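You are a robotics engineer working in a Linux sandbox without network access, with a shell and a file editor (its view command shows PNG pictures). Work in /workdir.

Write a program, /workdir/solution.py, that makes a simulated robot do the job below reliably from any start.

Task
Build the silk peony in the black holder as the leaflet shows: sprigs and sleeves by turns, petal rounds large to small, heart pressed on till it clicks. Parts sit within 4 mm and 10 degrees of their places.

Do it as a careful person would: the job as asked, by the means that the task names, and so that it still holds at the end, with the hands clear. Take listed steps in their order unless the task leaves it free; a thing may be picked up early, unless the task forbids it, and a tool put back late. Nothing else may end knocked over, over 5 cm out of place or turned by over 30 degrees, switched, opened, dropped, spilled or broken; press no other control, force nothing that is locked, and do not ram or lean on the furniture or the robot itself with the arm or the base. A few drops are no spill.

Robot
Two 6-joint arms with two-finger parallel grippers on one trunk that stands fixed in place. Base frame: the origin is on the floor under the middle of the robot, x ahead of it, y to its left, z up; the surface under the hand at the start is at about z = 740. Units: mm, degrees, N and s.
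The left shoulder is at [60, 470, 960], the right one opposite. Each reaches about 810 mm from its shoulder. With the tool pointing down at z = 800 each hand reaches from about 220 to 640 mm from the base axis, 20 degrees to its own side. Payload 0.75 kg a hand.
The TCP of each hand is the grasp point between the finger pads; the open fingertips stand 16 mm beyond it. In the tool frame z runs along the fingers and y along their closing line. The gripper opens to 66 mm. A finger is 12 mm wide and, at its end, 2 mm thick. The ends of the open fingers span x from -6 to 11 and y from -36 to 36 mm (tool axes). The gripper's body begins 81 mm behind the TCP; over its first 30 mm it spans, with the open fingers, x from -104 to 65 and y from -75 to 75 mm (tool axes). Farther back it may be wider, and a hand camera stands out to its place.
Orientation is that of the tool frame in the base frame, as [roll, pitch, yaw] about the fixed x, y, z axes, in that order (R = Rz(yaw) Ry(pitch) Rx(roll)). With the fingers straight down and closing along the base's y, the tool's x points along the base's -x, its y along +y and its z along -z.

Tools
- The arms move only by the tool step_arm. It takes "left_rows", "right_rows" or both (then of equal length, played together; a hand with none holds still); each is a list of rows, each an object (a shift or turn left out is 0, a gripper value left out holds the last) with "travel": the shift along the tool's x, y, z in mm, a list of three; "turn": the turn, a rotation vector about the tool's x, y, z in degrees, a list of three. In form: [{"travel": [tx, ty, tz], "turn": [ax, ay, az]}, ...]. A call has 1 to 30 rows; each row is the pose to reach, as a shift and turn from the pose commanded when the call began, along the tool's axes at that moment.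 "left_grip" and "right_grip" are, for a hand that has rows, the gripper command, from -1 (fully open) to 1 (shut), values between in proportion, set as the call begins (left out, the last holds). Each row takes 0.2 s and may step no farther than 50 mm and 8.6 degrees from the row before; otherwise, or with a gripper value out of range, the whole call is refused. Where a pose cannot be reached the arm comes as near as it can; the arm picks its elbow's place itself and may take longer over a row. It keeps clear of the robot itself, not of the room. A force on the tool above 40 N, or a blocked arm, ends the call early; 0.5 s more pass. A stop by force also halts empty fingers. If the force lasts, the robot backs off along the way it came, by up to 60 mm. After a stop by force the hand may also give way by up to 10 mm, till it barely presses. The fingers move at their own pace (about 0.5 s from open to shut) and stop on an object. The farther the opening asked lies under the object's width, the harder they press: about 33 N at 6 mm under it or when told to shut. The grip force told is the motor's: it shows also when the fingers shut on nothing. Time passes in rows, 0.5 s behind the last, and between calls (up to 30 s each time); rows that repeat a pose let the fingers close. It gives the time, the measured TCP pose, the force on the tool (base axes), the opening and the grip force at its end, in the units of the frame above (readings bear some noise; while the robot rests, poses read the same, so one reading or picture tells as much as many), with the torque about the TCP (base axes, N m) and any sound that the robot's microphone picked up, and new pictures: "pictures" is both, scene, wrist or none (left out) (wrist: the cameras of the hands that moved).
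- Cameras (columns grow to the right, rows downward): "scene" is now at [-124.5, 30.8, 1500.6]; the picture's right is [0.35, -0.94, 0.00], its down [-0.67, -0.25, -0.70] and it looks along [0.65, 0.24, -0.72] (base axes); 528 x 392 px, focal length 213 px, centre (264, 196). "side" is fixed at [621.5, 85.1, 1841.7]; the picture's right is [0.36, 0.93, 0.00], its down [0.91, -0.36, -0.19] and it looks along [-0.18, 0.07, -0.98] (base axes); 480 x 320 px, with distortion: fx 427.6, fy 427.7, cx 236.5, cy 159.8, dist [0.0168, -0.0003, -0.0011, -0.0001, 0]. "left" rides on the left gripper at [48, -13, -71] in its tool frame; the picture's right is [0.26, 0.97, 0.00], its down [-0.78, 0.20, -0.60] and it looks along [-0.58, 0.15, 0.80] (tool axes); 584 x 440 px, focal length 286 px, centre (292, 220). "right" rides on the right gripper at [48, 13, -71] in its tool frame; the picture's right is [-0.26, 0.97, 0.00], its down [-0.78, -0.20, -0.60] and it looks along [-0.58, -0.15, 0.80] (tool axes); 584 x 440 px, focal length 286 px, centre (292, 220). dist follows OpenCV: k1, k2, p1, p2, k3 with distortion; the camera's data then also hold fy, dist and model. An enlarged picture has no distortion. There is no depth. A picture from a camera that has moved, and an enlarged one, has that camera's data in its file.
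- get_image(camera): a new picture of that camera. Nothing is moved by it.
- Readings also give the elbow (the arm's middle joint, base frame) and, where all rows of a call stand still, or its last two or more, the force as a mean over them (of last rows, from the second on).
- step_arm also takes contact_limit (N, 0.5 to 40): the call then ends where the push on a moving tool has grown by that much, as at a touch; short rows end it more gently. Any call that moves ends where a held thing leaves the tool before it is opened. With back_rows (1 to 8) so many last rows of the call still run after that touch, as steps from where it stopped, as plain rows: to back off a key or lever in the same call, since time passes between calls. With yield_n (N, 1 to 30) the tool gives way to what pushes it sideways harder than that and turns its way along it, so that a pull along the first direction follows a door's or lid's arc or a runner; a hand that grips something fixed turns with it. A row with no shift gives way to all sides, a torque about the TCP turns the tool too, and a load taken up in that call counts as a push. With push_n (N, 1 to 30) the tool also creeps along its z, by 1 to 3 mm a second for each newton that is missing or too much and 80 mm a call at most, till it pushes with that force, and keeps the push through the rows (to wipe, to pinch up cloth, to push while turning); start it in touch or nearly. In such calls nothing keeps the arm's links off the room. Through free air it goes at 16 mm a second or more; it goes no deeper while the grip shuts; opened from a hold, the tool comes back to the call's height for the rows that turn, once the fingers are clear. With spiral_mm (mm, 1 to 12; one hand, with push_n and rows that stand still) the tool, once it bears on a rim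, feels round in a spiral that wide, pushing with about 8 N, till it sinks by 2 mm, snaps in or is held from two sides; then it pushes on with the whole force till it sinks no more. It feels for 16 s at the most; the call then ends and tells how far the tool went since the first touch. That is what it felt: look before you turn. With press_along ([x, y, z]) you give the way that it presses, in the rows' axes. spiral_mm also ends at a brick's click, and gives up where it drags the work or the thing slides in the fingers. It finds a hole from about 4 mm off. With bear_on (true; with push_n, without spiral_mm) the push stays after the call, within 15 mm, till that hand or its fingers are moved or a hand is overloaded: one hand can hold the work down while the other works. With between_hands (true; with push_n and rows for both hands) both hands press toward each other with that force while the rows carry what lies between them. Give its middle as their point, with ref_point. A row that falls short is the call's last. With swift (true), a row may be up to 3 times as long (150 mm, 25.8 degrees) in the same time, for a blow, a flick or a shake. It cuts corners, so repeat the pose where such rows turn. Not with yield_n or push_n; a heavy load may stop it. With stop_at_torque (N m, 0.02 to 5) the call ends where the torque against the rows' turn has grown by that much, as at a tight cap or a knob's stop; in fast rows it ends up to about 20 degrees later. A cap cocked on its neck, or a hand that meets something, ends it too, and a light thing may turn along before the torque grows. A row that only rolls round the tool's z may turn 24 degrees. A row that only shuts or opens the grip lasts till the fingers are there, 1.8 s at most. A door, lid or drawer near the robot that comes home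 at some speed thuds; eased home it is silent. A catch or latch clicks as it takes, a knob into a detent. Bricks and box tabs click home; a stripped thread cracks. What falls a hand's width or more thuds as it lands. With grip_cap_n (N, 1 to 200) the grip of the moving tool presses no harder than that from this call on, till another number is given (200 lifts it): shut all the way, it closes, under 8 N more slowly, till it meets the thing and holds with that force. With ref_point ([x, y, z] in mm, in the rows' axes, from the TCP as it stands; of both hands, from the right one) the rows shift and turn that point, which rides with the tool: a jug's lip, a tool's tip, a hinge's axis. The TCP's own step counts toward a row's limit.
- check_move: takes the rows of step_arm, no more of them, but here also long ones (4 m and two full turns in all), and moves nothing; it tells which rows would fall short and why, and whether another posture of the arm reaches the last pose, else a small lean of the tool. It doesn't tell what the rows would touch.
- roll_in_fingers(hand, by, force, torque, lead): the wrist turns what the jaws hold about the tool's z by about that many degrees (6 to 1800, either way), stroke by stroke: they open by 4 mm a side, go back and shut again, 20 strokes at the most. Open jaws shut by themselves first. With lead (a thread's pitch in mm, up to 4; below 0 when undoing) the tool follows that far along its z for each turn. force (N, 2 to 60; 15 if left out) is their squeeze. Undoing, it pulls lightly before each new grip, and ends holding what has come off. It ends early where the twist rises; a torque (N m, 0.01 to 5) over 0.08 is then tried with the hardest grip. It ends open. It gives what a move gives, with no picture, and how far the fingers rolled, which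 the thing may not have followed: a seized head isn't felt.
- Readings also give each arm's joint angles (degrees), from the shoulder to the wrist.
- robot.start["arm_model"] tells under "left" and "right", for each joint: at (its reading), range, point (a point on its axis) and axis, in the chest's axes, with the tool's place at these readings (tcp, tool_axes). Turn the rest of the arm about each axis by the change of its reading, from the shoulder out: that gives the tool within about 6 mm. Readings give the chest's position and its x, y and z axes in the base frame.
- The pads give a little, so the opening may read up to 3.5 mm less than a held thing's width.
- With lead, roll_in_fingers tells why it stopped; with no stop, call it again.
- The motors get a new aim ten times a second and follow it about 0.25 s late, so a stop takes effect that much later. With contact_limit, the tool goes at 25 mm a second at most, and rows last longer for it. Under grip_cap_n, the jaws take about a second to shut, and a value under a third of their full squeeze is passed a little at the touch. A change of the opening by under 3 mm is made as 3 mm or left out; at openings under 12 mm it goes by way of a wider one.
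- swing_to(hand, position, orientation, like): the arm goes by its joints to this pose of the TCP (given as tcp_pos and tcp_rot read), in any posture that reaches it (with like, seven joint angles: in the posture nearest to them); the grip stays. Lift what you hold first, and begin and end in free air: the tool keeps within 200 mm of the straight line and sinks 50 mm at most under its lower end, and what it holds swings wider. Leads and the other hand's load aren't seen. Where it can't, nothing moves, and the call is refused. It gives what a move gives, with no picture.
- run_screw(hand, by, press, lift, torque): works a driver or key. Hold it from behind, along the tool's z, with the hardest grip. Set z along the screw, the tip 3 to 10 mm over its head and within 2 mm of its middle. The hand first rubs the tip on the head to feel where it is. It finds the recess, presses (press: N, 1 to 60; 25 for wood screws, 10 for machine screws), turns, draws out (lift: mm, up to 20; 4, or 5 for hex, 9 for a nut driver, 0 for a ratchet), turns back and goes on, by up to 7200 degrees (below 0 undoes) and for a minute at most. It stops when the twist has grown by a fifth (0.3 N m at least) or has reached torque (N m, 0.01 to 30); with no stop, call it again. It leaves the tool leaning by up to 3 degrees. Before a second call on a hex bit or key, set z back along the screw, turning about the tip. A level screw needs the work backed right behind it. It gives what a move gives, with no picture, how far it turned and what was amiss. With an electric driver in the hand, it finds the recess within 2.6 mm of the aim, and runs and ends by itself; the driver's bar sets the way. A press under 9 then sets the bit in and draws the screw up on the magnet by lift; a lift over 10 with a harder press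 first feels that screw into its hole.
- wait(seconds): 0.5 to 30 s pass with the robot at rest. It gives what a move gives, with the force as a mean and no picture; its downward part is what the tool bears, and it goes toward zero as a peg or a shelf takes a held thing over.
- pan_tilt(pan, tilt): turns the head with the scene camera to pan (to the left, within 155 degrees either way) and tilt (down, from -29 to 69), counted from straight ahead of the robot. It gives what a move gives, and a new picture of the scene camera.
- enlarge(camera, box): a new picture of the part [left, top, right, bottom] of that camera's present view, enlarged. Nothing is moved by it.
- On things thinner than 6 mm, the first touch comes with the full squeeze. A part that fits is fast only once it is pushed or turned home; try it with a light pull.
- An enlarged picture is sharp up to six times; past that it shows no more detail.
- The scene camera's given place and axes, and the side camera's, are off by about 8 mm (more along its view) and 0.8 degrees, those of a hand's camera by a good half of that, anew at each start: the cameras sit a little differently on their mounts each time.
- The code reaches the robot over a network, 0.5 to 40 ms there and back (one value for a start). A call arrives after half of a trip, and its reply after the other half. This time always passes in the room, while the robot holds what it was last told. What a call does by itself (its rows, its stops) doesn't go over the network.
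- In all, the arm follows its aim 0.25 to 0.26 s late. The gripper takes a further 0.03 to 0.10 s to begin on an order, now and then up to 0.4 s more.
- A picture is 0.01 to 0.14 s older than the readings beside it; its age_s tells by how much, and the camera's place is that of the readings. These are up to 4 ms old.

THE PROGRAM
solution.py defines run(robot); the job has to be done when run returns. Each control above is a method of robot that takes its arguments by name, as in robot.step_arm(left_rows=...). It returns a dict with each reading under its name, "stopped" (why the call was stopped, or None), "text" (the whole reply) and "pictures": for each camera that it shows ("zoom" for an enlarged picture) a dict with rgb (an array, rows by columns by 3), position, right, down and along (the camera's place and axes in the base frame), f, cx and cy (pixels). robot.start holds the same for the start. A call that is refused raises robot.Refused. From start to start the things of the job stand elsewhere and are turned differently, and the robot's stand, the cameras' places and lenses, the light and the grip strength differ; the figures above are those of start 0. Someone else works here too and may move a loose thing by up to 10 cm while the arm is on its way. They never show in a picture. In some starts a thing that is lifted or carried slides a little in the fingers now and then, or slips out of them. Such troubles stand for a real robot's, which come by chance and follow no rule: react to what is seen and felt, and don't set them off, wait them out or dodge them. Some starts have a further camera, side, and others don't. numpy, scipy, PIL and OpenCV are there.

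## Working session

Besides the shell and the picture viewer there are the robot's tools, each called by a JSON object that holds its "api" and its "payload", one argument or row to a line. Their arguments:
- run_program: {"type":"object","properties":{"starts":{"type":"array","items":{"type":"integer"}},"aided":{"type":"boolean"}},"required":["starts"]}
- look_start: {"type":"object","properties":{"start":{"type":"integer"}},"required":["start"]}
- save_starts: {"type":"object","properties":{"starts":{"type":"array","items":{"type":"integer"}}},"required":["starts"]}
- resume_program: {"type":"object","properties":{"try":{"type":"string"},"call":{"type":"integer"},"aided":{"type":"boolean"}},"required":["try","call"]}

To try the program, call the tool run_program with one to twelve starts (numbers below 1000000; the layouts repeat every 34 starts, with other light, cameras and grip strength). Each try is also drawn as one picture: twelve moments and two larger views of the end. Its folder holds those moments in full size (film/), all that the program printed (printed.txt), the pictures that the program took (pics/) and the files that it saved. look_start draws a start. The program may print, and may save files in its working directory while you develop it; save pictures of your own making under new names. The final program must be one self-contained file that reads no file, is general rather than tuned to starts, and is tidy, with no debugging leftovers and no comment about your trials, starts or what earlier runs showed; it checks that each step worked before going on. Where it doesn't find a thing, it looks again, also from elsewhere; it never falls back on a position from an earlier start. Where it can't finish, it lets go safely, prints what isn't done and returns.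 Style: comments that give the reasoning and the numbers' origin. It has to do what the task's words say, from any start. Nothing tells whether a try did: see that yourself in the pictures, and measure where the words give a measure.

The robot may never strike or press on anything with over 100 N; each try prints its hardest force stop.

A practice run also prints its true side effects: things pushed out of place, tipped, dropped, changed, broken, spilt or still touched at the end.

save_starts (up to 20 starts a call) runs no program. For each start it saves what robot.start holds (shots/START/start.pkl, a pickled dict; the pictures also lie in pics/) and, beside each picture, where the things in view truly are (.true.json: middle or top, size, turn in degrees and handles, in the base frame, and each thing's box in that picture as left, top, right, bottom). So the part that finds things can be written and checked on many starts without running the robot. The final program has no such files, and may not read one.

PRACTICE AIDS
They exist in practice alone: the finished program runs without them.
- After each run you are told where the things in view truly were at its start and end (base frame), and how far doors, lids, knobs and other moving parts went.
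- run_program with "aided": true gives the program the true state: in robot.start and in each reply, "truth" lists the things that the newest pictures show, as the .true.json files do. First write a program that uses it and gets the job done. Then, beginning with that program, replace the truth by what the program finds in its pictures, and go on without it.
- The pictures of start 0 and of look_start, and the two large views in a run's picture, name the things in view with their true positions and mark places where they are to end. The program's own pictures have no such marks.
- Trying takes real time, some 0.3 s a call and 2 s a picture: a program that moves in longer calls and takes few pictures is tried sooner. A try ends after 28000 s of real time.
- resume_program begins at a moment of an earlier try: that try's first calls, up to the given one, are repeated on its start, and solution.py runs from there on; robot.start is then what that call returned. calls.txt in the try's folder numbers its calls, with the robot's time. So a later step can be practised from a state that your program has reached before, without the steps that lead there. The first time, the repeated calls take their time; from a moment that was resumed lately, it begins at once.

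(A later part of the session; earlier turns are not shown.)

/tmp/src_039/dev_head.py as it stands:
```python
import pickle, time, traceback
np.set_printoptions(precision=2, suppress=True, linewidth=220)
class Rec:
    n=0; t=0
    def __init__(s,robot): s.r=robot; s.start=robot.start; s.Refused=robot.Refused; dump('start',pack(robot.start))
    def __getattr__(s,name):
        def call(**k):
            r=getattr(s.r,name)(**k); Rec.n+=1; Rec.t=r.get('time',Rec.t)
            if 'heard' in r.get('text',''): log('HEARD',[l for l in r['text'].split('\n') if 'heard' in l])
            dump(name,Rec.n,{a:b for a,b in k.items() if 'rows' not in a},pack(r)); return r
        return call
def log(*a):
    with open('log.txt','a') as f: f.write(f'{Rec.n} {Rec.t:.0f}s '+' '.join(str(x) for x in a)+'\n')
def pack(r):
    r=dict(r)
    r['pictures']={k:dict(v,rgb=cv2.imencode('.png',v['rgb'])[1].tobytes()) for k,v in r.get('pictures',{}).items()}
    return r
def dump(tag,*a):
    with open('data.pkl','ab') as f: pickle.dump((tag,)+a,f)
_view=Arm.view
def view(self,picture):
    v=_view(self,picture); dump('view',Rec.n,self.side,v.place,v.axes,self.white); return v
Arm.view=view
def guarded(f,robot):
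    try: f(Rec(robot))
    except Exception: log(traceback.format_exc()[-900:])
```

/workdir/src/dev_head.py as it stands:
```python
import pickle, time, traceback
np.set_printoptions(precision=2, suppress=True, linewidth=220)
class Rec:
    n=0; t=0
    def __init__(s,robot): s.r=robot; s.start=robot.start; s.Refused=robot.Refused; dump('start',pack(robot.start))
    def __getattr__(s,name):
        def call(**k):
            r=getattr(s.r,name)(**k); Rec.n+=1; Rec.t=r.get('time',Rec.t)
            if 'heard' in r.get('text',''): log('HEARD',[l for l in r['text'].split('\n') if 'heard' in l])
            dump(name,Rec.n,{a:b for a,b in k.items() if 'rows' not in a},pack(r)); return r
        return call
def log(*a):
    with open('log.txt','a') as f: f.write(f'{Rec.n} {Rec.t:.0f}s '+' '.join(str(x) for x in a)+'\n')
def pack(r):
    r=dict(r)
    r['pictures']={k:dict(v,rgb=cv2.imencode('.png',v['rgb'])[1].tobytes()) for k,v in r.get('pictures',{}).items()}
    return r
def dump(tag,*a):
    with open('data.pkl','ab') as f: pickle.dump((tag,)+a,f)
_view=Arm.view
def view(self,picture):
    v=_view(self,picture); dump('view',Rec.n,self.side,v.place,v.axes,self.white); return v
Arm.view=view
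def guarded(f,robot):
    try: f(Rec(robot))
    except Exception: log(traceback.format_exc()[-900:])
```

```bash
cd /workdir; ls; wc -l src/*; cat tools/b2.sh; ls dev; ls runs 2>/dev/null | tail -20
```

```text
__pycache__
cal
dev
pics
runs
shots
solution.py
src
start0
states
tools
view
  112 src/10_base.py
  207 src/20_arm.py
  268 src/30_survey.py
  118 src/35_close.py
   80 src/40_calibrate.py
  169 src/50_room.py
  349 src/70_job.py
  364 src/80_flower.py
   26 src/dev_head.py
 1693 total
cd /workdir; cat src/[0-9]*.py src/dev_head.py "$@" > solution.py; python3 -m py_compile solution.py
calfit.py
calfit2.py
e1.py
e10.py
e11.py
e12.py
e13.py
e14.py
e15.py
e16.py
e17.py
e18.py
e2.py
e3.py
e4.py
e5.py
e6.py
e7.py
e8.py
e9.py
f1.py
f2.py
f3.py
kin.py
lib0.py
lib1.py
lib2.py
lib3.py
r.py
r1.py
r2.py
x1.py
050_start68
050_start70
050_start77
050_start89
050_start90
050_start96
050_start99
051_start103
051_start105
051_start106
051_start110
051_start111
051_start116
051_start122
051_start127
051_start130
051_start133
052_start130
053_start130
054_start130
```

```bash
cd /workdir; cat src/80_flower.py
```

```text
# ---------------------------------------------------------------- the flower

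HOVER = 50      # this far above the tip, a camera level with the tip sees into a hub from 14 degrees below


class Florist(Bench):
    """The left hand threads, since the holder stands on its side; the right hand's camera guides it."""

    def __init__(self, robot):
        super().__init__(robot)
        self.ring = None                # top of the holder's bore
        self.leaves = None              # direction of the last sprig's leaves

    def mouth(self):
        """Where the next part has to go in."""
        return self.tip if self.done else self.ring

    def rims(self):
        """Height of the highest thing on the wire."""
        return max([top for _, _, top in self.flower()[1:]], default=SEATS[0])

    def depth(self, part, grasp):
        """How far the part is led in; it slides the rest."""
        if part.kind == "stem":         # the fingers stay 28 mm over the holder
            return 24
        if grasp.width > 15:            # fingers outside the part would wedge in the cup below as they open: 12 mm over its rim
            return TIP - self.rims() + (PAD - grasp.foot) @ grasp.up - 12
        return min(TIP - SEATS[self.done - 1] - 4, 85)      # the wire stays 10 mm off the gripper's body

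    def over(self, height):
        """From the mouth to the part, at this height of its way down. Over a far holder that way slants, to save reach."""
        slant = np.clip((reach("left", self.tip) - 625) / HOVER, 0, 0.33) if self.done else 0      # more would turn the elbow back
        return height * UP - slant * max(height - 10, 0) * self.left.outward(self.tip)

    def threading_pose(self, part, grasp, bend, staggered):
        """Yaw and axes with which the left hand can lead the part in, its elbow and wrist bent by that much at least."""
        out = azimuth_of(self.left.outward(self.tip))
        yaws = out + np.array(sorted(range(-180, 180, 15), key=abs))
        if part.kind == "sprig" and staggered and self.leaves is not None:      # the leaflet turns each sprig by 60 degrees
            yaws = grasp.yaw + self.leaves + 60 - part.yaw + np.array([0, 180])
        # A round's hub has 6 degrees of play on the wire. Some is spent on reach where the hand cannot lean more in the cup.
        cramped = bend < 35 and grasp.tilt == STEEPEST.get(part.width)
        for askew, yaw in itertools.product((0, 4.5) if cramped else (0,), yaws):
            axes = grasp.upright(yaw, askew)
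            ends = (self.left.solve(self.mouth() + self.over(height) - axes @ grasp.foot, axes) for height in (HOVER + 10, 10, -self.depth(part, grasp)))
            if all(joints is not None and min(joints[2] + 6, joints[4] + 10) > bend and abs(joints[[3, 5]]).max() < 190 - bend for joints in ends):
                return yaw, axes
        return None

    def threading_grasp(self, part, staggered=False):
        """The best way for the left hand to take the part where it stands and thread it; None if there is none."""
        grasps = list(itertools.islice(self.grasps(self.left, part, self.heights(part)), 150))
        for bend, grasp in itertools.product((42, 31), grasps):
            if self.threading_pose(part, grasp, bend, staggered):
                return grasp
        return None

    def at_turn(self, part):
        """The scene as it will be when the last part of this kind is wanted."""
        turns, later = {step: done for done, step in enumerate(STEPS)}, copy.copy(self)
        later.done = turns[part.kind, part.width]
        later.parts = [other for other in self.parts if turns.get((other.kind, other.width), later.done) >= later.done]
        return later

    def set_aside(self, part, arms, apart=lambda moved: True):
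        """Move a part out of the shared patch: to the right, or to where the left hand will get it at its turn."""
        later = self.at_turn(part)
        return self.relocate(part, lambda moved: apart(moved) and (reach("left", moved.top) > SPAN > reach("right", moved.top) + 100
                                                                   or later.threading_grasp(moved)), arms, False)

    def clear_round(self, part, within):
        """Set aside the nearest small part that is within so many mm of this one, if that can help to take this one."""
        near = sorted((other for other in self.parts if other is not part and part.distance(other) < within
                       and other.kind in ("sleeve", "calyx", "stamen", "heart")), key=part.distance)
        return (near and any(next(self.grasps(arm, part, self.heights(part, *near)), None) for arm in self.arms)
                and any(self.set_aside(other, self.arms, lambda moved: part.distance(moved) > 70) for other in near))

    def unblock(self, part):
        """One move that helps a part which cannot be fetched at its turn. False if there is none.

        Parts only ever go from the right to the shared patch and on to the left, so this comes to an end."""
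        if not any(next(self.grasps(arm, part, self.heights(part)), None) for arm in self.arms):
            return 0 < part.width < 122 and self.draw_near(part) or self.clear_round(part, 70)
        if self.set_aside(part, [self.left]):
            return True
        later = self.at_turn(part)
        crowd = sorted((other for other in later.parts if shared(other.top) and other.kind != "holder"), key=lambda other: other.top[0] + other.top[1] / 2)
        if next(later.grasps(self.right, part, later.heights(part)), None) and any(self.set_aside(other, [self.left]) for other in crowd):
            return True
        return not self.threading_grasp(part) and self.relocate(part, self.threading_grasp)

    def prepare(self):
        """Move what the growing flower would put out of reach, while the table's middle is still open."""
        def blocked(part):
            later = self.at_turn(part)
            return not (later.threading_grasp(part) or later.relocation(part, later.threading_grasp))

        for _ in range(20):
            parts = sorted((part for part in self.parts if part.kind not in ("holder", "stem")), key=lambda part: reach("left", part.top))
            if not any(blocked(part) and not log("blocked", part) and self.unblock(part) for part in parts):
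                break

    def fetch(self, kind, width):
        """Get such a part into the left hand, clearing it and bringing it within reach as needed."""
        if not self.find(kind, width):
            self.search(kind, width)
        for _ in range(8):
            parts = sorted(self.find(kind, width), key=lambda part: reach("left", part.top))
            if not any(map(self.advance, parts)) and not any(map(self.unblock, parts)):
                break
            if self.held:
                return
        raise Trouble(f"the {Part(kind, UP, width=width)} " + ("cannot be reached" if parts else "is not in sight"))

    def advance(self, part):
        """One move toward having the part in the left hand. False if there is none."""
        if part.kind == "sprig" and self.clear_round(part, 9):
            return True                 # it may have stood on a leaf
        for staggered in (True, False) if part.kind == "sprig" else (False,):
            if grasp := self.threading_grasp(part, staggered):
                self.take(self.left, part, grasp)
                return True
            if self.relocate(part, lambda moved: self.threading_grasp(moved, staggered)):
                return True
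        return False

    def lane(self):
        """Points round the way from the waiting part to the mouth."""
        return np.concatenate([circle(self.mouth() + self.over(height), 14, 8) for height in np.linspace(-10, HOVER + 8, 7)])

    def watch_poses(self):
        """Two postures of the right arm, up to 80 degrees apart, whose camera has the mouth and the part in clear view."""
        arm, room_at, mouth, found = self.right, self.room_for(self.right), self.mouth(), {}
        # It looks down into the bore, and among the anthers; else up into the hub, as far as the rims leave the tip in sight.
        rise = {"stem": 180, "stamen": 100, "heart": 100}.get(self.held[1].kind, -20 if self.rims() < TIP - 20 else 0)
        for azimuth in range(10, 130, 5):
            for distance, tilt, swing in itertools.product((205, 230, 260, 300), (78, 66), (0, -12, 12, -22, 22)):
                axes = lean(azimuth + swing, tilt - np.degrees(np.arctan2(max(rise, 0), distance)))
                eye = mouth + rise * UP - distance * heading(azimuth)
                joints = arm.solve(eye - axes @ arm.camera_on_hand(arm.errors)[0], axes)
                if (joints is not None and joints[1] < 62 and joints[2] > 32 and joints[4] > 20     # a stretched arm sticks
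                        and arm.sees(joints, self.lane(), 8) and room_at(joints)[0] > 30):
                    found[azimuth] = joints, distance
                    break
        pairs = [(a, b) for a, b in itertools.combinations(found, 2) if b - a >= 35]
        if not pairs:
            raise Trouble("the right hand finds no place to watch from")
        random = np.random.default_rng(self.setbacks)
        pair = min(pairs, key=lambda pair: abs(pair[1] - pair[0] - 80) + sum(found[a][1] for a in pair) / 4 + 30 * self.setbacks * random.uniform())
        log("watch", [(a, found[a][1]) for a in pair])
        return sorted((found[a][0] for a in pair), key=lambda joints: norm(joints - arm.joints()))

    def sight(self):
        """Where the left hand has to bring its grasp's foot, for the part to meet the mouth.

        Both are in the same pictures, so the watching camera's own errors cancel."""
        _, part, grasp = self.held
        arm, mouth, views, feet, mouths, ends = self.right, self.mouth(), [], [], [], []
        arm.set_opening(66)
        for joints in self.watch_poses():
            self.travel(arm, joints)
            for _ in range(4):          # a rising arm ends up to 35 mm low
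                miss = arm.approach(np.zeros(3), *true_chain(arm.side, joints, arm.errors)[:2])
                log("watching", miss, arm.sees(arm.joints(), self.lane()))
                if norm(miss) < 12 and arm.sees(arm.joints(), self.lane()):
                    break
            views.append(view := arm.look(mouth + self.over(HOVER) / 2, 105))
            feet.append(foot := self.left.point(grasp.foot))        # the waiting arm creeps by a millimetre or two
            mouths.append(find_end(view, arm.white, "wire", mouth, 12) if self.done else
                          match_hole(view, arm.white, Part("holder", mouth), 15, mouth))
            ends.append(find_end(view, arm.white, part.kind, foot, 15) if part.kind in ENDS else
                        match_hole(view, arm.white, part, 26, foot))
            dump("foot", foot, mouth, str(part))
        if any(pixel is None for pixel in mouths):
            raise Trouble(f"the place for the {part} is not in sight")
        if any(pixel is None for pixel in ends):
            raise Trouble(f"the underside of the {part} is not in sight")
        seen, seen_miss = triangulate(views, mouths)
        for view, pixel, foot in zip(views, mouths, feet):
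            view.place = seen - view.ray(pixel) * norm(seen - view.place) - foot
        offset, miss = triangulate(views, ends)
        log("sight", part, "mouth", seen - mouth, round(seen_miss, 2), "end", offset, round(miss, 2))
        if miss > 1 or seen_miss > 6:
            raise Trouble(f"the two views of the {part} disagree")
        self.tip = at_height(seen, TIP)
        if part.kind == "stem":
            self.ring = at_height(seen, mouth[2])
        return seen - offset

    def sink(self, offset, aim, by, axes=None):
        """Lower the left hand's command by so much and steer its point offset over aim. Gives what that then lacks to aim."""
        self.left.approach(offset, at_height(aim, self.left.point(offset)[2] - max(by, 0)), axes, pace=4)
        return aim - self.left.point(offset)

    def line_up(self, offset, aim, axes, tolerance):
        """Come down to just above aim, and straight over it."""
        for height in (34, 22, 14, 9, 6, 4):
            self.sink(offset, aim + self.over(height), self.left.point(offset)[2] - aim[2] - height, axes if height > 10 else None)
        lack = aim - self.left.point(offset)
        for count in range(14):
            if norm(lack[:2]) < tolerance and lack[2] > -3:
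                break
            lack = self.sink(offset, aim, min(-lack[2] - 1.5, 0.8))
        log("above", count, lack)
        return lack

    def enter(self, foot, aim, axes):
        """Bring the foot 4 mm past aim. False if it came to rest there instead."""
        # The 2.2 mm tip finds the 5 mm hole from 1.4 mm off, as the stem finds the bore; most of that is kept for errors of sight.
        lack = self.line_up(foot, aim, axes, 0.45)
        for _ in range(int((12 - lack[2]) / 2.5) + 1):      # the joints' friction alone may hold the hand back by 7 mm
            lack = self.sink(foot, aim, 2.5)
            log("enter", lack, self.left.value("wrist_force"))
            if lack[2] > 4:
                return norm(lack[:2]) < 3       # else it has slid down beside the wire
        return False

    def thread(self):
        """Lead the held stem into the holder, or the held part onto the wire, and let go."""
        arm, part, grasp = self.held
        poses = (self.threading_pose(part, grasp, bend, staggered) for staggered in (True, False) for bend in (40, 29, 22))
        yaw, axes = next(filter(None, poses), (None, None))
        if yaw is None:
            raise Trouble(f"the {part} cannot be held over its place")
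        self.travel(arm, arm.solve(self.mouth() + self.over(HOVER + 10) - axes @ grasp.foot, axes))
        for height in (HOVER + 3, HOVER):
            arm.approach(grasp.foot, self.mouth() + self.over(height), axes)
        aim, self.link.clicked = self.sight(), False
        if not self.enter(grasp.foot, aim, axes) and not self.link.clicked:
            arm.leave(HOVER * UP)
            raise Trouble(f"the {part} did not go in")
        depth, slope = self.depth(part, grasp), (self.ring - self.tip) / (TIP - self.ring[2]) * [1, 1, 0]     # the stem may lean
        lack = aim - arm.point(grasp.foot)
        for _ in range(int(depth / 12) + 2):
            if lack[2] < depth - 3:
                lack = self.sink(grasp.foot, aim + slope * lack[2], min(depth - lack[2] - 1, 12))
        log("led", depth, aim - arm.point(grasp.foot))
        if part.kind == "sprig":
            self.leaves = part.yaw + yaw - grasp.yaw
        if part.kind == "heart":
            self.press(grasp.foot, aim, axes)
        self.done += 1
        if part.kind == "stem":
            self.let_go(grasp.opening, 30 * UP - 70 * heading(yaw))
        else:
            self.let_go(grasp.width + (6 if grasp.width > 15 else 8), (TIP + 40 - arm.point(PAD)[2]) * UP)

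    def confirm(self):
        """The scene camera must show a hub where the last part belongs, not the bare wire; else that step is undone."""
        self.park_both()
        done, view = self.done, self.scene_view(at_height(self.tip, SEATS[self.done - 1]), 140)
        dump("portrait", Rec.n, self.scene, self.white, self.tip, self.ring, SEATS[self.done - 1])
        blue = Colours(view.rgb, self.white).blue
        while self.done:
            top = self.ring + (self.tip - self.ring) * (SEATS[self.done - 1] - self.ring[2]) / (TIP - self.ring[2])
            line = top + np.arange(-12, 12, 0.5)[:, None] * unit(np.cross(top - view.place, UP))
            width = 0.5 * (ndimage.map_coordinates(blue, view.pixel(line).T[::-1], order=1) < -0.12).sum()
            log("confirm", STEPS[self.done - 1], width)
            if width > 8:               # hubs are green or gold and 11 mm wide or more, the wire is 4; all round them has more blue
                break
            self.done -= 1
        if self.done < done:
            raise Trouble(f"the {STEPS[self.done][0]} is not in its place")

    def petals_shown(self):
        """The share of the watching camera's picture of the tip that the petals fill."""
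        return Colours(self.right.look(self.tip, 105).rgb, self.right.white)["pink"].mean()

    def press(self, foot, aim, axes):
        """Push the heart home, harder and harder, till it clicks.

        It catches only if it is straight, so the fingers keep hold, and the soft wrist is turned against the load."""
        arm = self.left
        for _ in range(36):             # a newton a step; push fits take up to 25 N, and the robot stops at 40
            if self.link.clicked or norm(arm.value("wrist_force")) > 37:
                break
            lack = self.sink(foot, aim, 2.5, axes)
            log("press", lack, arm.value("wrist_force"), round(arm.command[0][2] - arm.read()[0][2]), turn_of(arm.pose()[1] @ axes.T))
        # Ease off with the stem upright. If nothing was heard, a light pull tells: a heart that is fast lifts the flower.
        before, goal = self.petals_shown(), aim + self.ring - self.tip
        goal[2] = arm.point(foot)[2] + (1 if self.link.clicked else 7)
        for _ in range(36):
            if arm.point(foot)[2] < goal[2]:
                lack = arm.approach(foot, at_height(goal, arm.point(foot)[2] + 3), axes)
        log("eased", lack, goal - arm.point(foot), self.petals_shown() - before)
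        if not self.link.clicked and self.petals_shown() < before + 0.03:       # 7 mm make about 0.06
            raise Trouble("the heart did not click")

    def set_down(self):
        """Put what a hand holds, if anything, on the nearest free place."""
        if self.held:
            place = self.free_place(*self.held, lambda moved: True, True)
            if place is None:
                raise Trouble(f"there is no place to put the {self.held[1]} down")
            self.put(*place)

    def recover(self):
        """Get the hands clear and see anew how things stand."""
        for arm in self.arms:
            if not (self.holds() and arm is self.held[0]):
                arm.load = arm.load[:0]
                arm.set_opening(np.clip(arm.opening() + 10, 22, 66))        # it may have shut on something
            if arm.point(PAD)[2] < TABLE + 60:
                arm.leave(75 * UP)
            elif self.done and norm((arm.point(PAD) - self.tip)[:2]) < 40 and arm.point(PAD)[2] < TIP + 40:
                arm.leave((TIP + 55 - arm.point(PAD)[2]) * UP)      # up along the wire
            arm.settle()
        if not self.holds():
            self.held = None
        if self.done:
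            self.confirm()
        if self.room:
            self.survey(self.scene_views())
        # A new grip may do better, above all on the five-sided heart, which can sit askew in the fingers.
        if self.held and (self.held[0] is self.right or self.held[1].kind == "heart" or self.setbacks % 2 == 0):
            self.set_down()

    def step(self):
        if not self.done:
            if not self.find("holder"):
                raise Trouble("the holder is not in sight")
            self.ring = self.find("holder")[0].top
            self.tip = at_height(self.ring, TIP)
        if not self.held:
            if not self.done:
                self.prepare()
            self.fetch(*STEPS[self.done])
        self.thread()
        self.confirm()

    def attempt(self, action):
        """Up to eight tries, each after a new look at things."""
        for self.setbacks in range(8):
            try:
                if self.setbacks:
                    self.recover()
                return action()
            except (Trouble, self.robot.Refused) as trouble:
                log("TROUBLE", trouble)
                last = trouble
        raise Trouble(last)

    def give_up(self):
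        """Put down what is held and take the hands away, as far as that still works."""
        for action in (self.recover, self.set_down, self.park_both):
            try:
                action()
            except (Trouble, self.robot.Refused) as trouble:
                print(f"While letting go: {trouble}.")


def run(robot):
    florist = Florist(robot)
    try:
        florist.attempt(florist.calibrate)
        for _ in range(2 * len(STEPS)):     # a step that is found undone is done again, but not for ever
            florist.attempt(florist.step)
            if florist.done == len(STEPS):
                print("The peony is built, and its heart has clicked home.")
                return
        raise Trouble("parts keep coming off")
    except Trouble as trouble:
        florist.give_up()
        print(f"Not finished: {trouble}. Still to go on:", ", ".join(str(Part(kind, UP, width=width)) for kind, width in STEPS[florist.done:]))
```

```bash
cd /workdir; cat src/70_job.py
```

```text
# ----------------------------------------------------------------- the table

class Bench:
    """Seeing and moving things on the table."""

    def __init__(self, robot):
        self.link, self.robot = Link(robot), robot
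        self.left, self.right = Arm(self.link, "left"), Arm(self.link, "right")
        self.arms = [self.left, self.right]
        self.scene = self.white = self.room = None
        self.parts = []                     # what stands on the table
        self.tip, self.done = None, 0       # the wire's tip, and how many of the steps are done
        self.held = None                    # arm, part and grasp
        self.setbacks = 0                   # within the present step

    def find(self, kind, width=0):
        return [part for part in self.parts if part.kind == kind and part.width == width]

    def flower(self):
        """What the stem and the parts on it take up, as in Part.discs. A sprig may point any way."""
        discs = [(self.tip, 8, TIP + 10)] if self.done else []
        for (kind, width), seat in list(zip(STEPS, SEATS))[1:self.done]:
            _, radius, top = Part(kind, seat * UP, width=width).discs()[-1]
            discs.append((self.tip, FLOWER_RADIUS if kind == "sprig" else radius, top))
        return discs

    def heights(self, *without):
        return self.room.heights([disc for part in self.parts if part not in without for disc in part.discs()] + self.flower())

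    def other(self, arm):
        return self.right if arm is self.left else self.left

    def room_for(self, arm, heights=None):
        return clearance(arm, self.other(arm), heights or self.heights())

    def travel(self, arm, joints, heights=None):
        corners = None if joints is None else plan_path(arm.joints(), joints, self.room_for(arm, heights))
        log("travel", arm.side, joints, corners and len(corners))
        if corners is None:
            raise Trouble(f"the {arm.side} arm has no free way")
        arm.follow(corners)

    def park(self, arm):
        """Out of the scene camera's view of the table, and out of the other arm's way."""
        joints = arm.solve(np.array([290, -520 * MIRROR[arm.side], 1080.0]), lean(-10 * MIRROR[arm.side], 10))
        if self.room is None:               # the hands start far above the table
            arm.follow([joints])
        elif abs(arm.joints() - joints).max() > 8:
            self.travel(arm, joints)

    def park_both(self):
        for arm in self.arms:
            self.park(arm)

    def scene_view(self, point, width):
        box = enlarge_box(View(self.robot.start["pictures"]["scene"], *self.scene), point, width)
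        return View(self.robot.enlarge(camera="scene", box=box)["pictures"]["zoom"], *self.scene)

    def scene_views(self):
        self.park_both()
        return [self.scene_view(np.array([x, y, TABLE]), 400) for y in (-360, -80, 200, 480) for x in (370, 640)]

    def flower_outline(self):
        return cylinder(self.tip, max(radius for _, radius, _ in self.flower()) + 6, TABLE + 45, TIP + 10) if self.done else None

    def survey(self, views):
        survey = Survey(views, self.white, self.flower_outline())
        hidden = [part for part in self.parts if self.done and survey.hides(part)]      # they are taken to be still there
        self.parts, self.room = survey.parts + hidden, Room(survey)
        # A calyx that lies on a sprig shows only in part, and so passes for one sleeve too many.
        sleeves, sprigs = self.find("sleeve"), self.find("sprig")
        if len(sleeves) > STEPS[self.done:].count(("sleeve", 0)) and sprigs and not self.find("calyx"):
            min(sleeves, key=lambda part: min(norm(part.top - sprig.top) for sprig in sprigs)).kind = "calyx"
        log("survey", [(str(p), p.top.round().tolist()) for p in self.parts], len(hidden))

    def search(self, kind, width):
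        """Look for such a part with the hands' cameras, all round the holder: the flower hides some table from the head."""
        marks = circle(at_height(self.tip, TABLE), 170, 8)
        for arm in self.arms:
            arm.set_opening(66)
            for joints in study_poses(arm, marks, 10):
                if not self.find(kind, width) and self.room_for(arm)(joints)[0] > 35:
                    self.travel(arm, joints)
                    view = arm.look()
                    view.covered = arm.covered
                    seen = Survey([view], arm.white, self.flower_outline()).parts
                    log("search", [(str(p), p.top.round().tolist()) for p in seen])
                    self.parts += [part for part in seen if (part.kind, part.width) == (kind, width)]
            self.park(arm)

    def calibrate(self):
        """The readings are degrees off. The hubs, seen from many postures and by the scene camera, tell by how much."""
        told = self.scene = told_pose(self.link.move("pan_tilt", pan=8, tilt=47)["pictures"]["scene"])
        tiles = self.scene_views()
        self.white = table_colour(tiles)
        self.survey(tiles)
        studies = []
        for arm in self.arms:
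            views = []
            for joints in study_poses(arm, [part.top for part in self.parts if part.kind in ("round", "holder", "sprig")], 14):
                self.travel(arm, joints)
                views.append(arm.look())
            self.park(arm)
            arm.covered, arm.corners = find_fingers(arm, views)
            for view in views:
                view.covered = arm.covered
            arm.white = table_colour(views)
            studies.append((views, arm.white))
        # First only the rounds and the holder, which cannot be mistaken for each other; then every hole, close to its place.
        for window, kinds in ((60, ("round", "holder")), (9, ("round", "holder", "sprig", "calyx", "sleeve"))):
            parts = [part for part in self.parts if part.kind in kinds]
            sightings = [[(number, pixel - view.centre, view.focal, view.joints) for view in views for number, part in enumerate(parts)
                          if views is tiles or norm(view.place - part.top) < 450
                          if (pixel := find_hole(view, white, part, 9 if views is tiles else window)) is not None]
                         for views, white in studies + [(tiles, self.white)]]
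            if min(map(len, sightings)) < 8:
                raise Trouble("too few hubs were seen to calibrate the arms")
            values, miss = adjust(self.arms, told, parts, sightings)
            self.scene = told[0] + values[36:39], turn(values[39:42]) @ told[1]
            for arm, errors, (views, _) in zip(self.arms, values[:36].reshape(2, 18), studies):
                arm.errors = errors
                for view in views:
                    view.place, view.axes = arm.camera(view.joints)
            for view in tiles:
                view.place, view.axes = self.scene
            self.survey(tiles)
        log("calibrated", miss, list(map(len, sightings)), values[:42])
        for part, top in zip(parts, values[42:].reshape(-1, 3)):
            twin = min(self.find(part.kind, part.width), key=lambda other: norm(other.top - top))
            if norm(twin.top - top) < 14 and top[2] > twin.top[2] - 2.5:        # else it was another part's hole
                twin.top = top

    def fits(self, arm, grasp, heights, elbow):
        """Whether the arm gets to the grasp and out again, its elbow bent by that much at least, touching nothing."""
        joints = arm.solve(grasp.tcp, grasp.axes)
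        return (joints is not None and joints[2] > elbow and joints[1] < JOINT_HIGH[1] - (elbow - JOINT_LOW[2]) / 4
                and (grasp.tcp - HAND * grasp.axes[:, 2])[0] > 258      # check_move refuses low wrists nearer than 250
                and heights.gap(grasp.tcp + finger_points(grasp.opening + 1) @ grasp.axes.T, exact=True) > 0.5
                and heights.gap(arm_points(arm, joints, BODY))[0] > 8
                and arm.solve(grasp.tcp + 45 * UP - 8 * arm.outward(grasp.tcp), grasp.axes) is not None)

    def grasps(self, arm, part, heights, elbows=(36, 22)):
        """The ways in which the arm can take the part, best first."""
        out = azimuth_of(arm.outward(part.top))
        if part.lying():                  # leaning back, so that a quarter turn forward sets it upright
            halves = (0, 180) if part.kind == "sleeve" else (0,)
            options = [(abs(tilt + 30) / 10, azimuth_of(part.axis) + half, tilt) for half in halves for tilt in (-30, -15, 0, 15, 30)]
        else:
            yaws = [(0, out + swing) for swing in range(-180, 180, 15)]
            if part.kind == "sprig":        # the fingers must come down between the leaves
                yaws = [(abs(skew) / 12, part.yaw + half + skew) for half in (0, 180) for skew in range(-40, 41, 10)]
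            options = [(cost + abs(tilt - 18) / 8, yaw, tilt) for cost, yaw in yaws for tilt in (-25, -12, 0, 10, 18, 24, 30, *range(34, 56, 3))
                       if tilt <= STEEPEST.get(part.width, 43)]
        random = np.random.default_rng(self.setbacks)       # what has failed is not tried in just the same way again
        options.sort(key=lambda option: option[0] + abs(wrap(option[1] - out)) / 45 + min(self.setbacks, 1) * random.uniform())
        if reach(arm.side, part.top) < SPAN + 30:
            for elbow, (_, yaw, tilt) in itertools.product(elbows, options):
                if self.fits(arm, grasp := Grasp(part, yaw, tilt), heights, elbow):
                    yield grasp

    def come_down(self, arm, offset, point, axes, tolerance):
        """Ever shorter steps, all downward and outward: joints that never reverse keep their lag, so the last is exact."""
        out, pushes = arm.outward(point), []
        for height in (28, 18, 11, 6, 3, 1, 0, 0, 0, 0):
            goal = point + height * (UP - 0.2 * out)
            goal[2] = min(goal[2], arm.point(offset)[2])
            arm.approach(offset, goal, axes if height > 10 else None, pace=4)
            miss = point - arm.point(offset)
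            pushes.append(arm.value("wrist_force")[2])
            if height < 4 and miss[2] > -0.8 and norm(miss[:2]) < tolerance + max(miss[2], 0) / 3:      # each correction lets it sag
                break
            if height < 15 and pushes[-1] > np.median(pushes[:3]) + 6:       # more than friction: it rests on something
                break
        log("down", miss, turn_of(arm.pose()[1] @ axes.T), np.array(pushes))
        return miss

    def inspect(self, arm, part, views):
        """Set the part's place, and how a small one lies, by close pictures from two sides."""
        top, axis, miss = None, UP, np.inf
        if part.kind in PROFILE:
            top, axis, miss = fit_outline(views, arm.white, part)
            log("outline", part, top, axis, miss)
        if miss > 0.45 and not part.lying():        # no outline of its own, or one that merges with a neighbour's
            pixels = [match_hole(view, arm.white, part, 18, part.top) for view in views]
            if all(pixel is not None for pixel in pixels):
                (top, miss), axis = triangulate(views, pixels), UP
        if miss > 2.5 or top is None:
            raise Trouble(f"the {part} is not where it was")
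        log("inspect", part, top, top - part.top, miss)
        # The depth is the least sure, but the table, the 8 mm pin board and the stem's rest are level and of known height.
        level = None
        if axis[2] > 0.99:
            axis, level = UP, TABLE + HUB_HEIGHT[part.kind] + 8 * (top[2] > TABLE + HUB_HEIGHT[part.kind] + 4)
        elif abs(axis[2]) < 0.25 and part.kind == "stem":
            axis, level = heading(azimuth_of(axis)), STEM_REST if top[2] > STEM_REST - 6 else TABLE + 5.5
        elif abs(axis[2]) < 0.14 and part.kind == "sleeve":
            axis, level = heading(azimuth_of(axis)), TABLE + 5.5 + 8 * (top[2] > TABLE + 9.5)
        if level and top[2] < level + (10 if part.kind == "stem" else 3.5):
            top = views[-1].on_level(views[-1].pixel(top), level)
        part.top, part.axis = top, axis

    def first_look(self, arm, part, grasp, heights):
        """A posture above the grasp and to its side, so that this view and the one from just above it give the depth."""
        hand = np.r_[BODY, finger_points(grasp.opening)]
        needed = np.concatenate([circle(part.top - part.axis * HUB_HEIGHT[part.kind] * share, 14, 8) for share in (0, 0.5, 1)])
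        for aside, up, back in itertools.product((50, -50, 30, -30, 0), (100, 70), (25, 0, 50, -25, 75)):
            joints = arm.solve(grasp.tcp + up * UP - back * heading(grasp.yaw) + aside * grasp.axes[:, 1], grasp.axes)
            if joints is not None and arm.sees(joints, needed) and heights.gap(arm_points(arm, joints, hand))[0] > 20:
                return joints
        return arm.solve(grasp.tcp + 45 * UP - 8 * arm.outward(part.top), grasp.axes)

    def take(self, arm, part, grasp):
        """Look at the part closely, grip it and lift it. False if it lies otherwise than the grasp was meant for."""
        self.park(self.other(arm))
        heights, out = self.heights(), arm.outward(part.top)
        arm.set_opening(grasp.opening)
        self.travel(arm, self.first_look(arm, part, grasp, heights), heights)
        middle, width = part.top - part.axis * HUB_HEIGHT[part.kind] / 2, max(75, 50 + 1.4 * HUB_HEIGHT[part.kind])
        views = [arm.look(middle, width + 20)]
        arm.approach(grasp.offset, grasp.point + 42 * UP - 8 * out, grasp.axes)
        views.append(arm.look(middle, width))
        axis = part.axis
        self.inspect(arm, part, views)
        if abs(axis @ part.axis) < 0.7:
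            return False
        grasp = Grasp(part, azimuth_of(part.axis * np.sign(part.axis @ heading(grasp.yaw))) if part.lying() else grasp.yaw, grasp.tilt)
        tolerance = min((grasp.opening - grasp.width) / 6, 1.8)
        if self.come_down(arm, grasp.offset, grasp.point, grasp.axes, tolerance)[2] > 2.2:      # a joint gave way: once more
            arm.leave(45 * UP - 10 * out)
            self.come_down(arm, grasp.offset, grasp.point, grasp.axes, 1.5 * tolerance)
        arm.set_opening(0, grip_cap_n=grasp.force)
        # The fingers have centred it; along their other axes it sits where it stood.
        tcp, axes = arm.pose()
        grasp.up = unit(axes.T @ grasp.axes @ grasp.up * [1, 0, 1])
        grasp.foot = axes.T @ (grasp.tcp + grasp.axes @ grasp.foot - tcp) * [1, 0, 1]
        log("gripped", part, arm.opening(), grasp.yaw, grasp.tilt, grasp.up, grasp.foot)
        if not -4 < arm.opening() - grasp.width < 2:
            raise Trouble(f"the {part} was not gripped")
        self.parts.remove(part)
        self.held = arm, part, grasp
        arm.load = (np.concatenate([circle(at_height(middle, z), radius, 12) for middle, radius, top in part.discs()[::2]
                                    for z in (top, grasp.point[2] - 4)]) - tcp) @ axes
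        arm.leave(75 * UP - 12 * out)
        if not self.holds():
            raise Trouble(f"the {part} did not stay in the fingers")
        return True

    def holds(self):
        return self.held is not None and self.held[0].opening() > 4

    def let_go(self, opening, away):
        arm = self.held[0]
        arm.set_opening(opening)
        log("opened", opening, arm.opening())
        self.held, arm.load = None, arm.load[:0]
        arm.leave(away)

    def free_place(self, arm, part, grasp, wanted, passing):
        """The part as it would stand on the handiest bare spot that is wanted, and the yaw of the hand that puts it there.

        The spot is in the left hand's reach if the part is passing, else outside the shared patch."""
        chart, heights = self.room.chart, self.heights()
        room = cv2.distanceTransform(np.uint8(self.room.spare & (heights.exact == TABLE)), cv2.DIST_L2, 5)
        spots = chart.points[::9, ::9].reshape(-1, 3) * [1, 1, 0] + TABLE * UP
        far = np.maximum(reach(arm.side, spots), reach("left", spots) * passing)
        usable = (far < SPAN - 10) & (passing | ~shared(spots)) & (room[chart.index(spots)] > 20)
        spots, far = spots[usable], far[usable]
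        cost = norm(spots - part.top) / 3 + 2 * np.maximum(0, far - 560) + 6 * np.maximum(0, 45 - room[chart.index(spots)])
        options, refused = [], []
        for swing in range(-180, 180, 15):
            askew = abs(wrap(grasp.yaw + swing - azimuth_of((spots - SHOULDER[arm.side]).T)))
            free = np.all([room[chart.index(spots + middle)] > radius + 6 for middle, radius, _ in part.moved(0 * UP, swing).discs()], 0)
            options += [(cost[k] + askew[k], k, swing) for k in np.flatnonzero(free & (askew < (181 if part.lying() else 80)))]
        for _, k, swing in sorted(options):
            moved, turned = part.moved(spots[k], swing), swing * (part.kind == "sprig" or part.lying())
            if any(turned == other and norm(spots[k] - spot) < 20 for spot, other in refused):
                continue
            if self.fits(arm, Grasp(moved, grasp.yaw + swing, grasp.tilt), heights, 32):
                if wanted(moved):
                    return moved, grasp.yaw + swing
                refused.append((spots[k], turned))
        return None

    def put(self, moved, yaw):
        """Set the held part down in that place."""
        arm, part, grasp = self.held
        goal, out = Grasp(moved, yaw, grasp.tilt), arm.outward(moved.top)
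        axes = goal.axes if moved.lying() else grasp.upright(yaw)
        point = goal.tcp + goal.axes @ goal.foot
        self.travel(arm, arm.solve(point + 45 * UP - 8 * out - axes @ grasp.foot, axes))
        self.come_down(arm, grasp.foot, point, axes, 4)
        part.top, part.yaw, part.axis = moved.top, moved.yaw, moved.axis
        self.parts.append(part)
        self.let_go(grasp.opening, 75 * UP - 12 * out)

    def relocation(self, part, wanted, arms=None, passing=True):
        """Arm, grasp, place and yaw that bring the part to a free place that is wanted; None if none of the arms can."""
        for arm in arms or sorted(self.arms, key=lambda arm: reach(arm.side, part.top)):
            least = -90
            for grasp in itertools.islice(self.grasps(arm, part, self.heights(part)), 100):
                if grasp.tilt > least:          # only a hand that leans more gets farther
                    if place := self.free_place(arm, part, grasp, wanted, passing):
                        return arm, grasp, *place
                    least = grasp.tilt + 8
        return None

    def relocate(self, part, *wishes):
        """False if there is no way. True if the part was moved, or was found to lie otherwise than was thought."""
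        if plan := self.relocation(part, *wishes):
            arm, grasp, moved, yaw = plan
            log("relocate", part, arm.side, part.top, moved.top, yaw)
            if self.take(arm, part, grasp):
                self.put(moved, yaw)
        return plan is not None

    def draw_near(self, part):
        """Lift a cup whose hub is out of reach by its nearest petal, and set it down closer. False if neither hand can."""
        heights, radius = self.heights(part), part.width / 2
        for arm, far, aside, tilt in itertools.product(sorted(self.arms, key=lambda arm: reach(arm.side, part.top)),
                                                       (70, 50, 30), (0, 20, -20, 40, -40, 55, -55), (25, 35, 45)):
            # One finger goes inside the cup and one outside, 9 mm down its wall, which slopes like the hand.
            out = arm.outward(part.top)
            way, grasp = -heading(azimuth_of(out) + aside), Grasp(part, azimuth_of(out), tilt)
            grasp.axes, grasp.opening = grasp.axes @ turn([0, 0, 90 * MIRROR[arm.side]]), 24
            point = at_height(part.top - out * (radius - 4), TABLE + CUP_HEIGHT[part.width] - 9)
            grasp.tcp, end = point - grasp.axes @ PAD, copy.copy(grasp)
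            end.tcp = grasp.tcp + far * way
            lane = np.concatenate([circle(part.top + way * along, radius + 4) for along in range(20, far + 11, 10)])
            if (heights.exact[heights.chart.index(lane)] == TABLE).all() and all(self.fits(arm, pose, heights, 22) for pose in (grasp, end)):
                log("draw", part, arm.side, part.top, far, aside, tilt)
                self.park(self.other(arm))
                arm.set_opening(grasp.opening)
                self.travel(arm, arm.solve(grasp.tcp + 45 * UP - 8 * out, grasp.axes))
                self.come_down(arm, PAD, point, grasp.axes, 2)
                arm.set_opening(0, grip_cap_n=8)
                log("pinched", arm.opening(), arm.value("grip_force"), arm.value("wrist_force"))
                log("look", arm.look(part.top, 110) and "")
                arm.leave(30 * UP - 6 * out)
                arm.approach(PAD, point + far * way + 30 * UP - 8 * out, grasp.axes)
                log("look", arm.look(part.top + far * way + 20 * UP, 110) and "")
                self.come_down(arm, PAD, point + far * way + UP, grasp.axes, 4)
                arm.set_opening(grasp.opening)
                part.top = part.top + far * way
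                log("look", arm.look(part.top, 110) and "")
                arm.leave(60 * UP - 30 * out)
                return True
        return False
```

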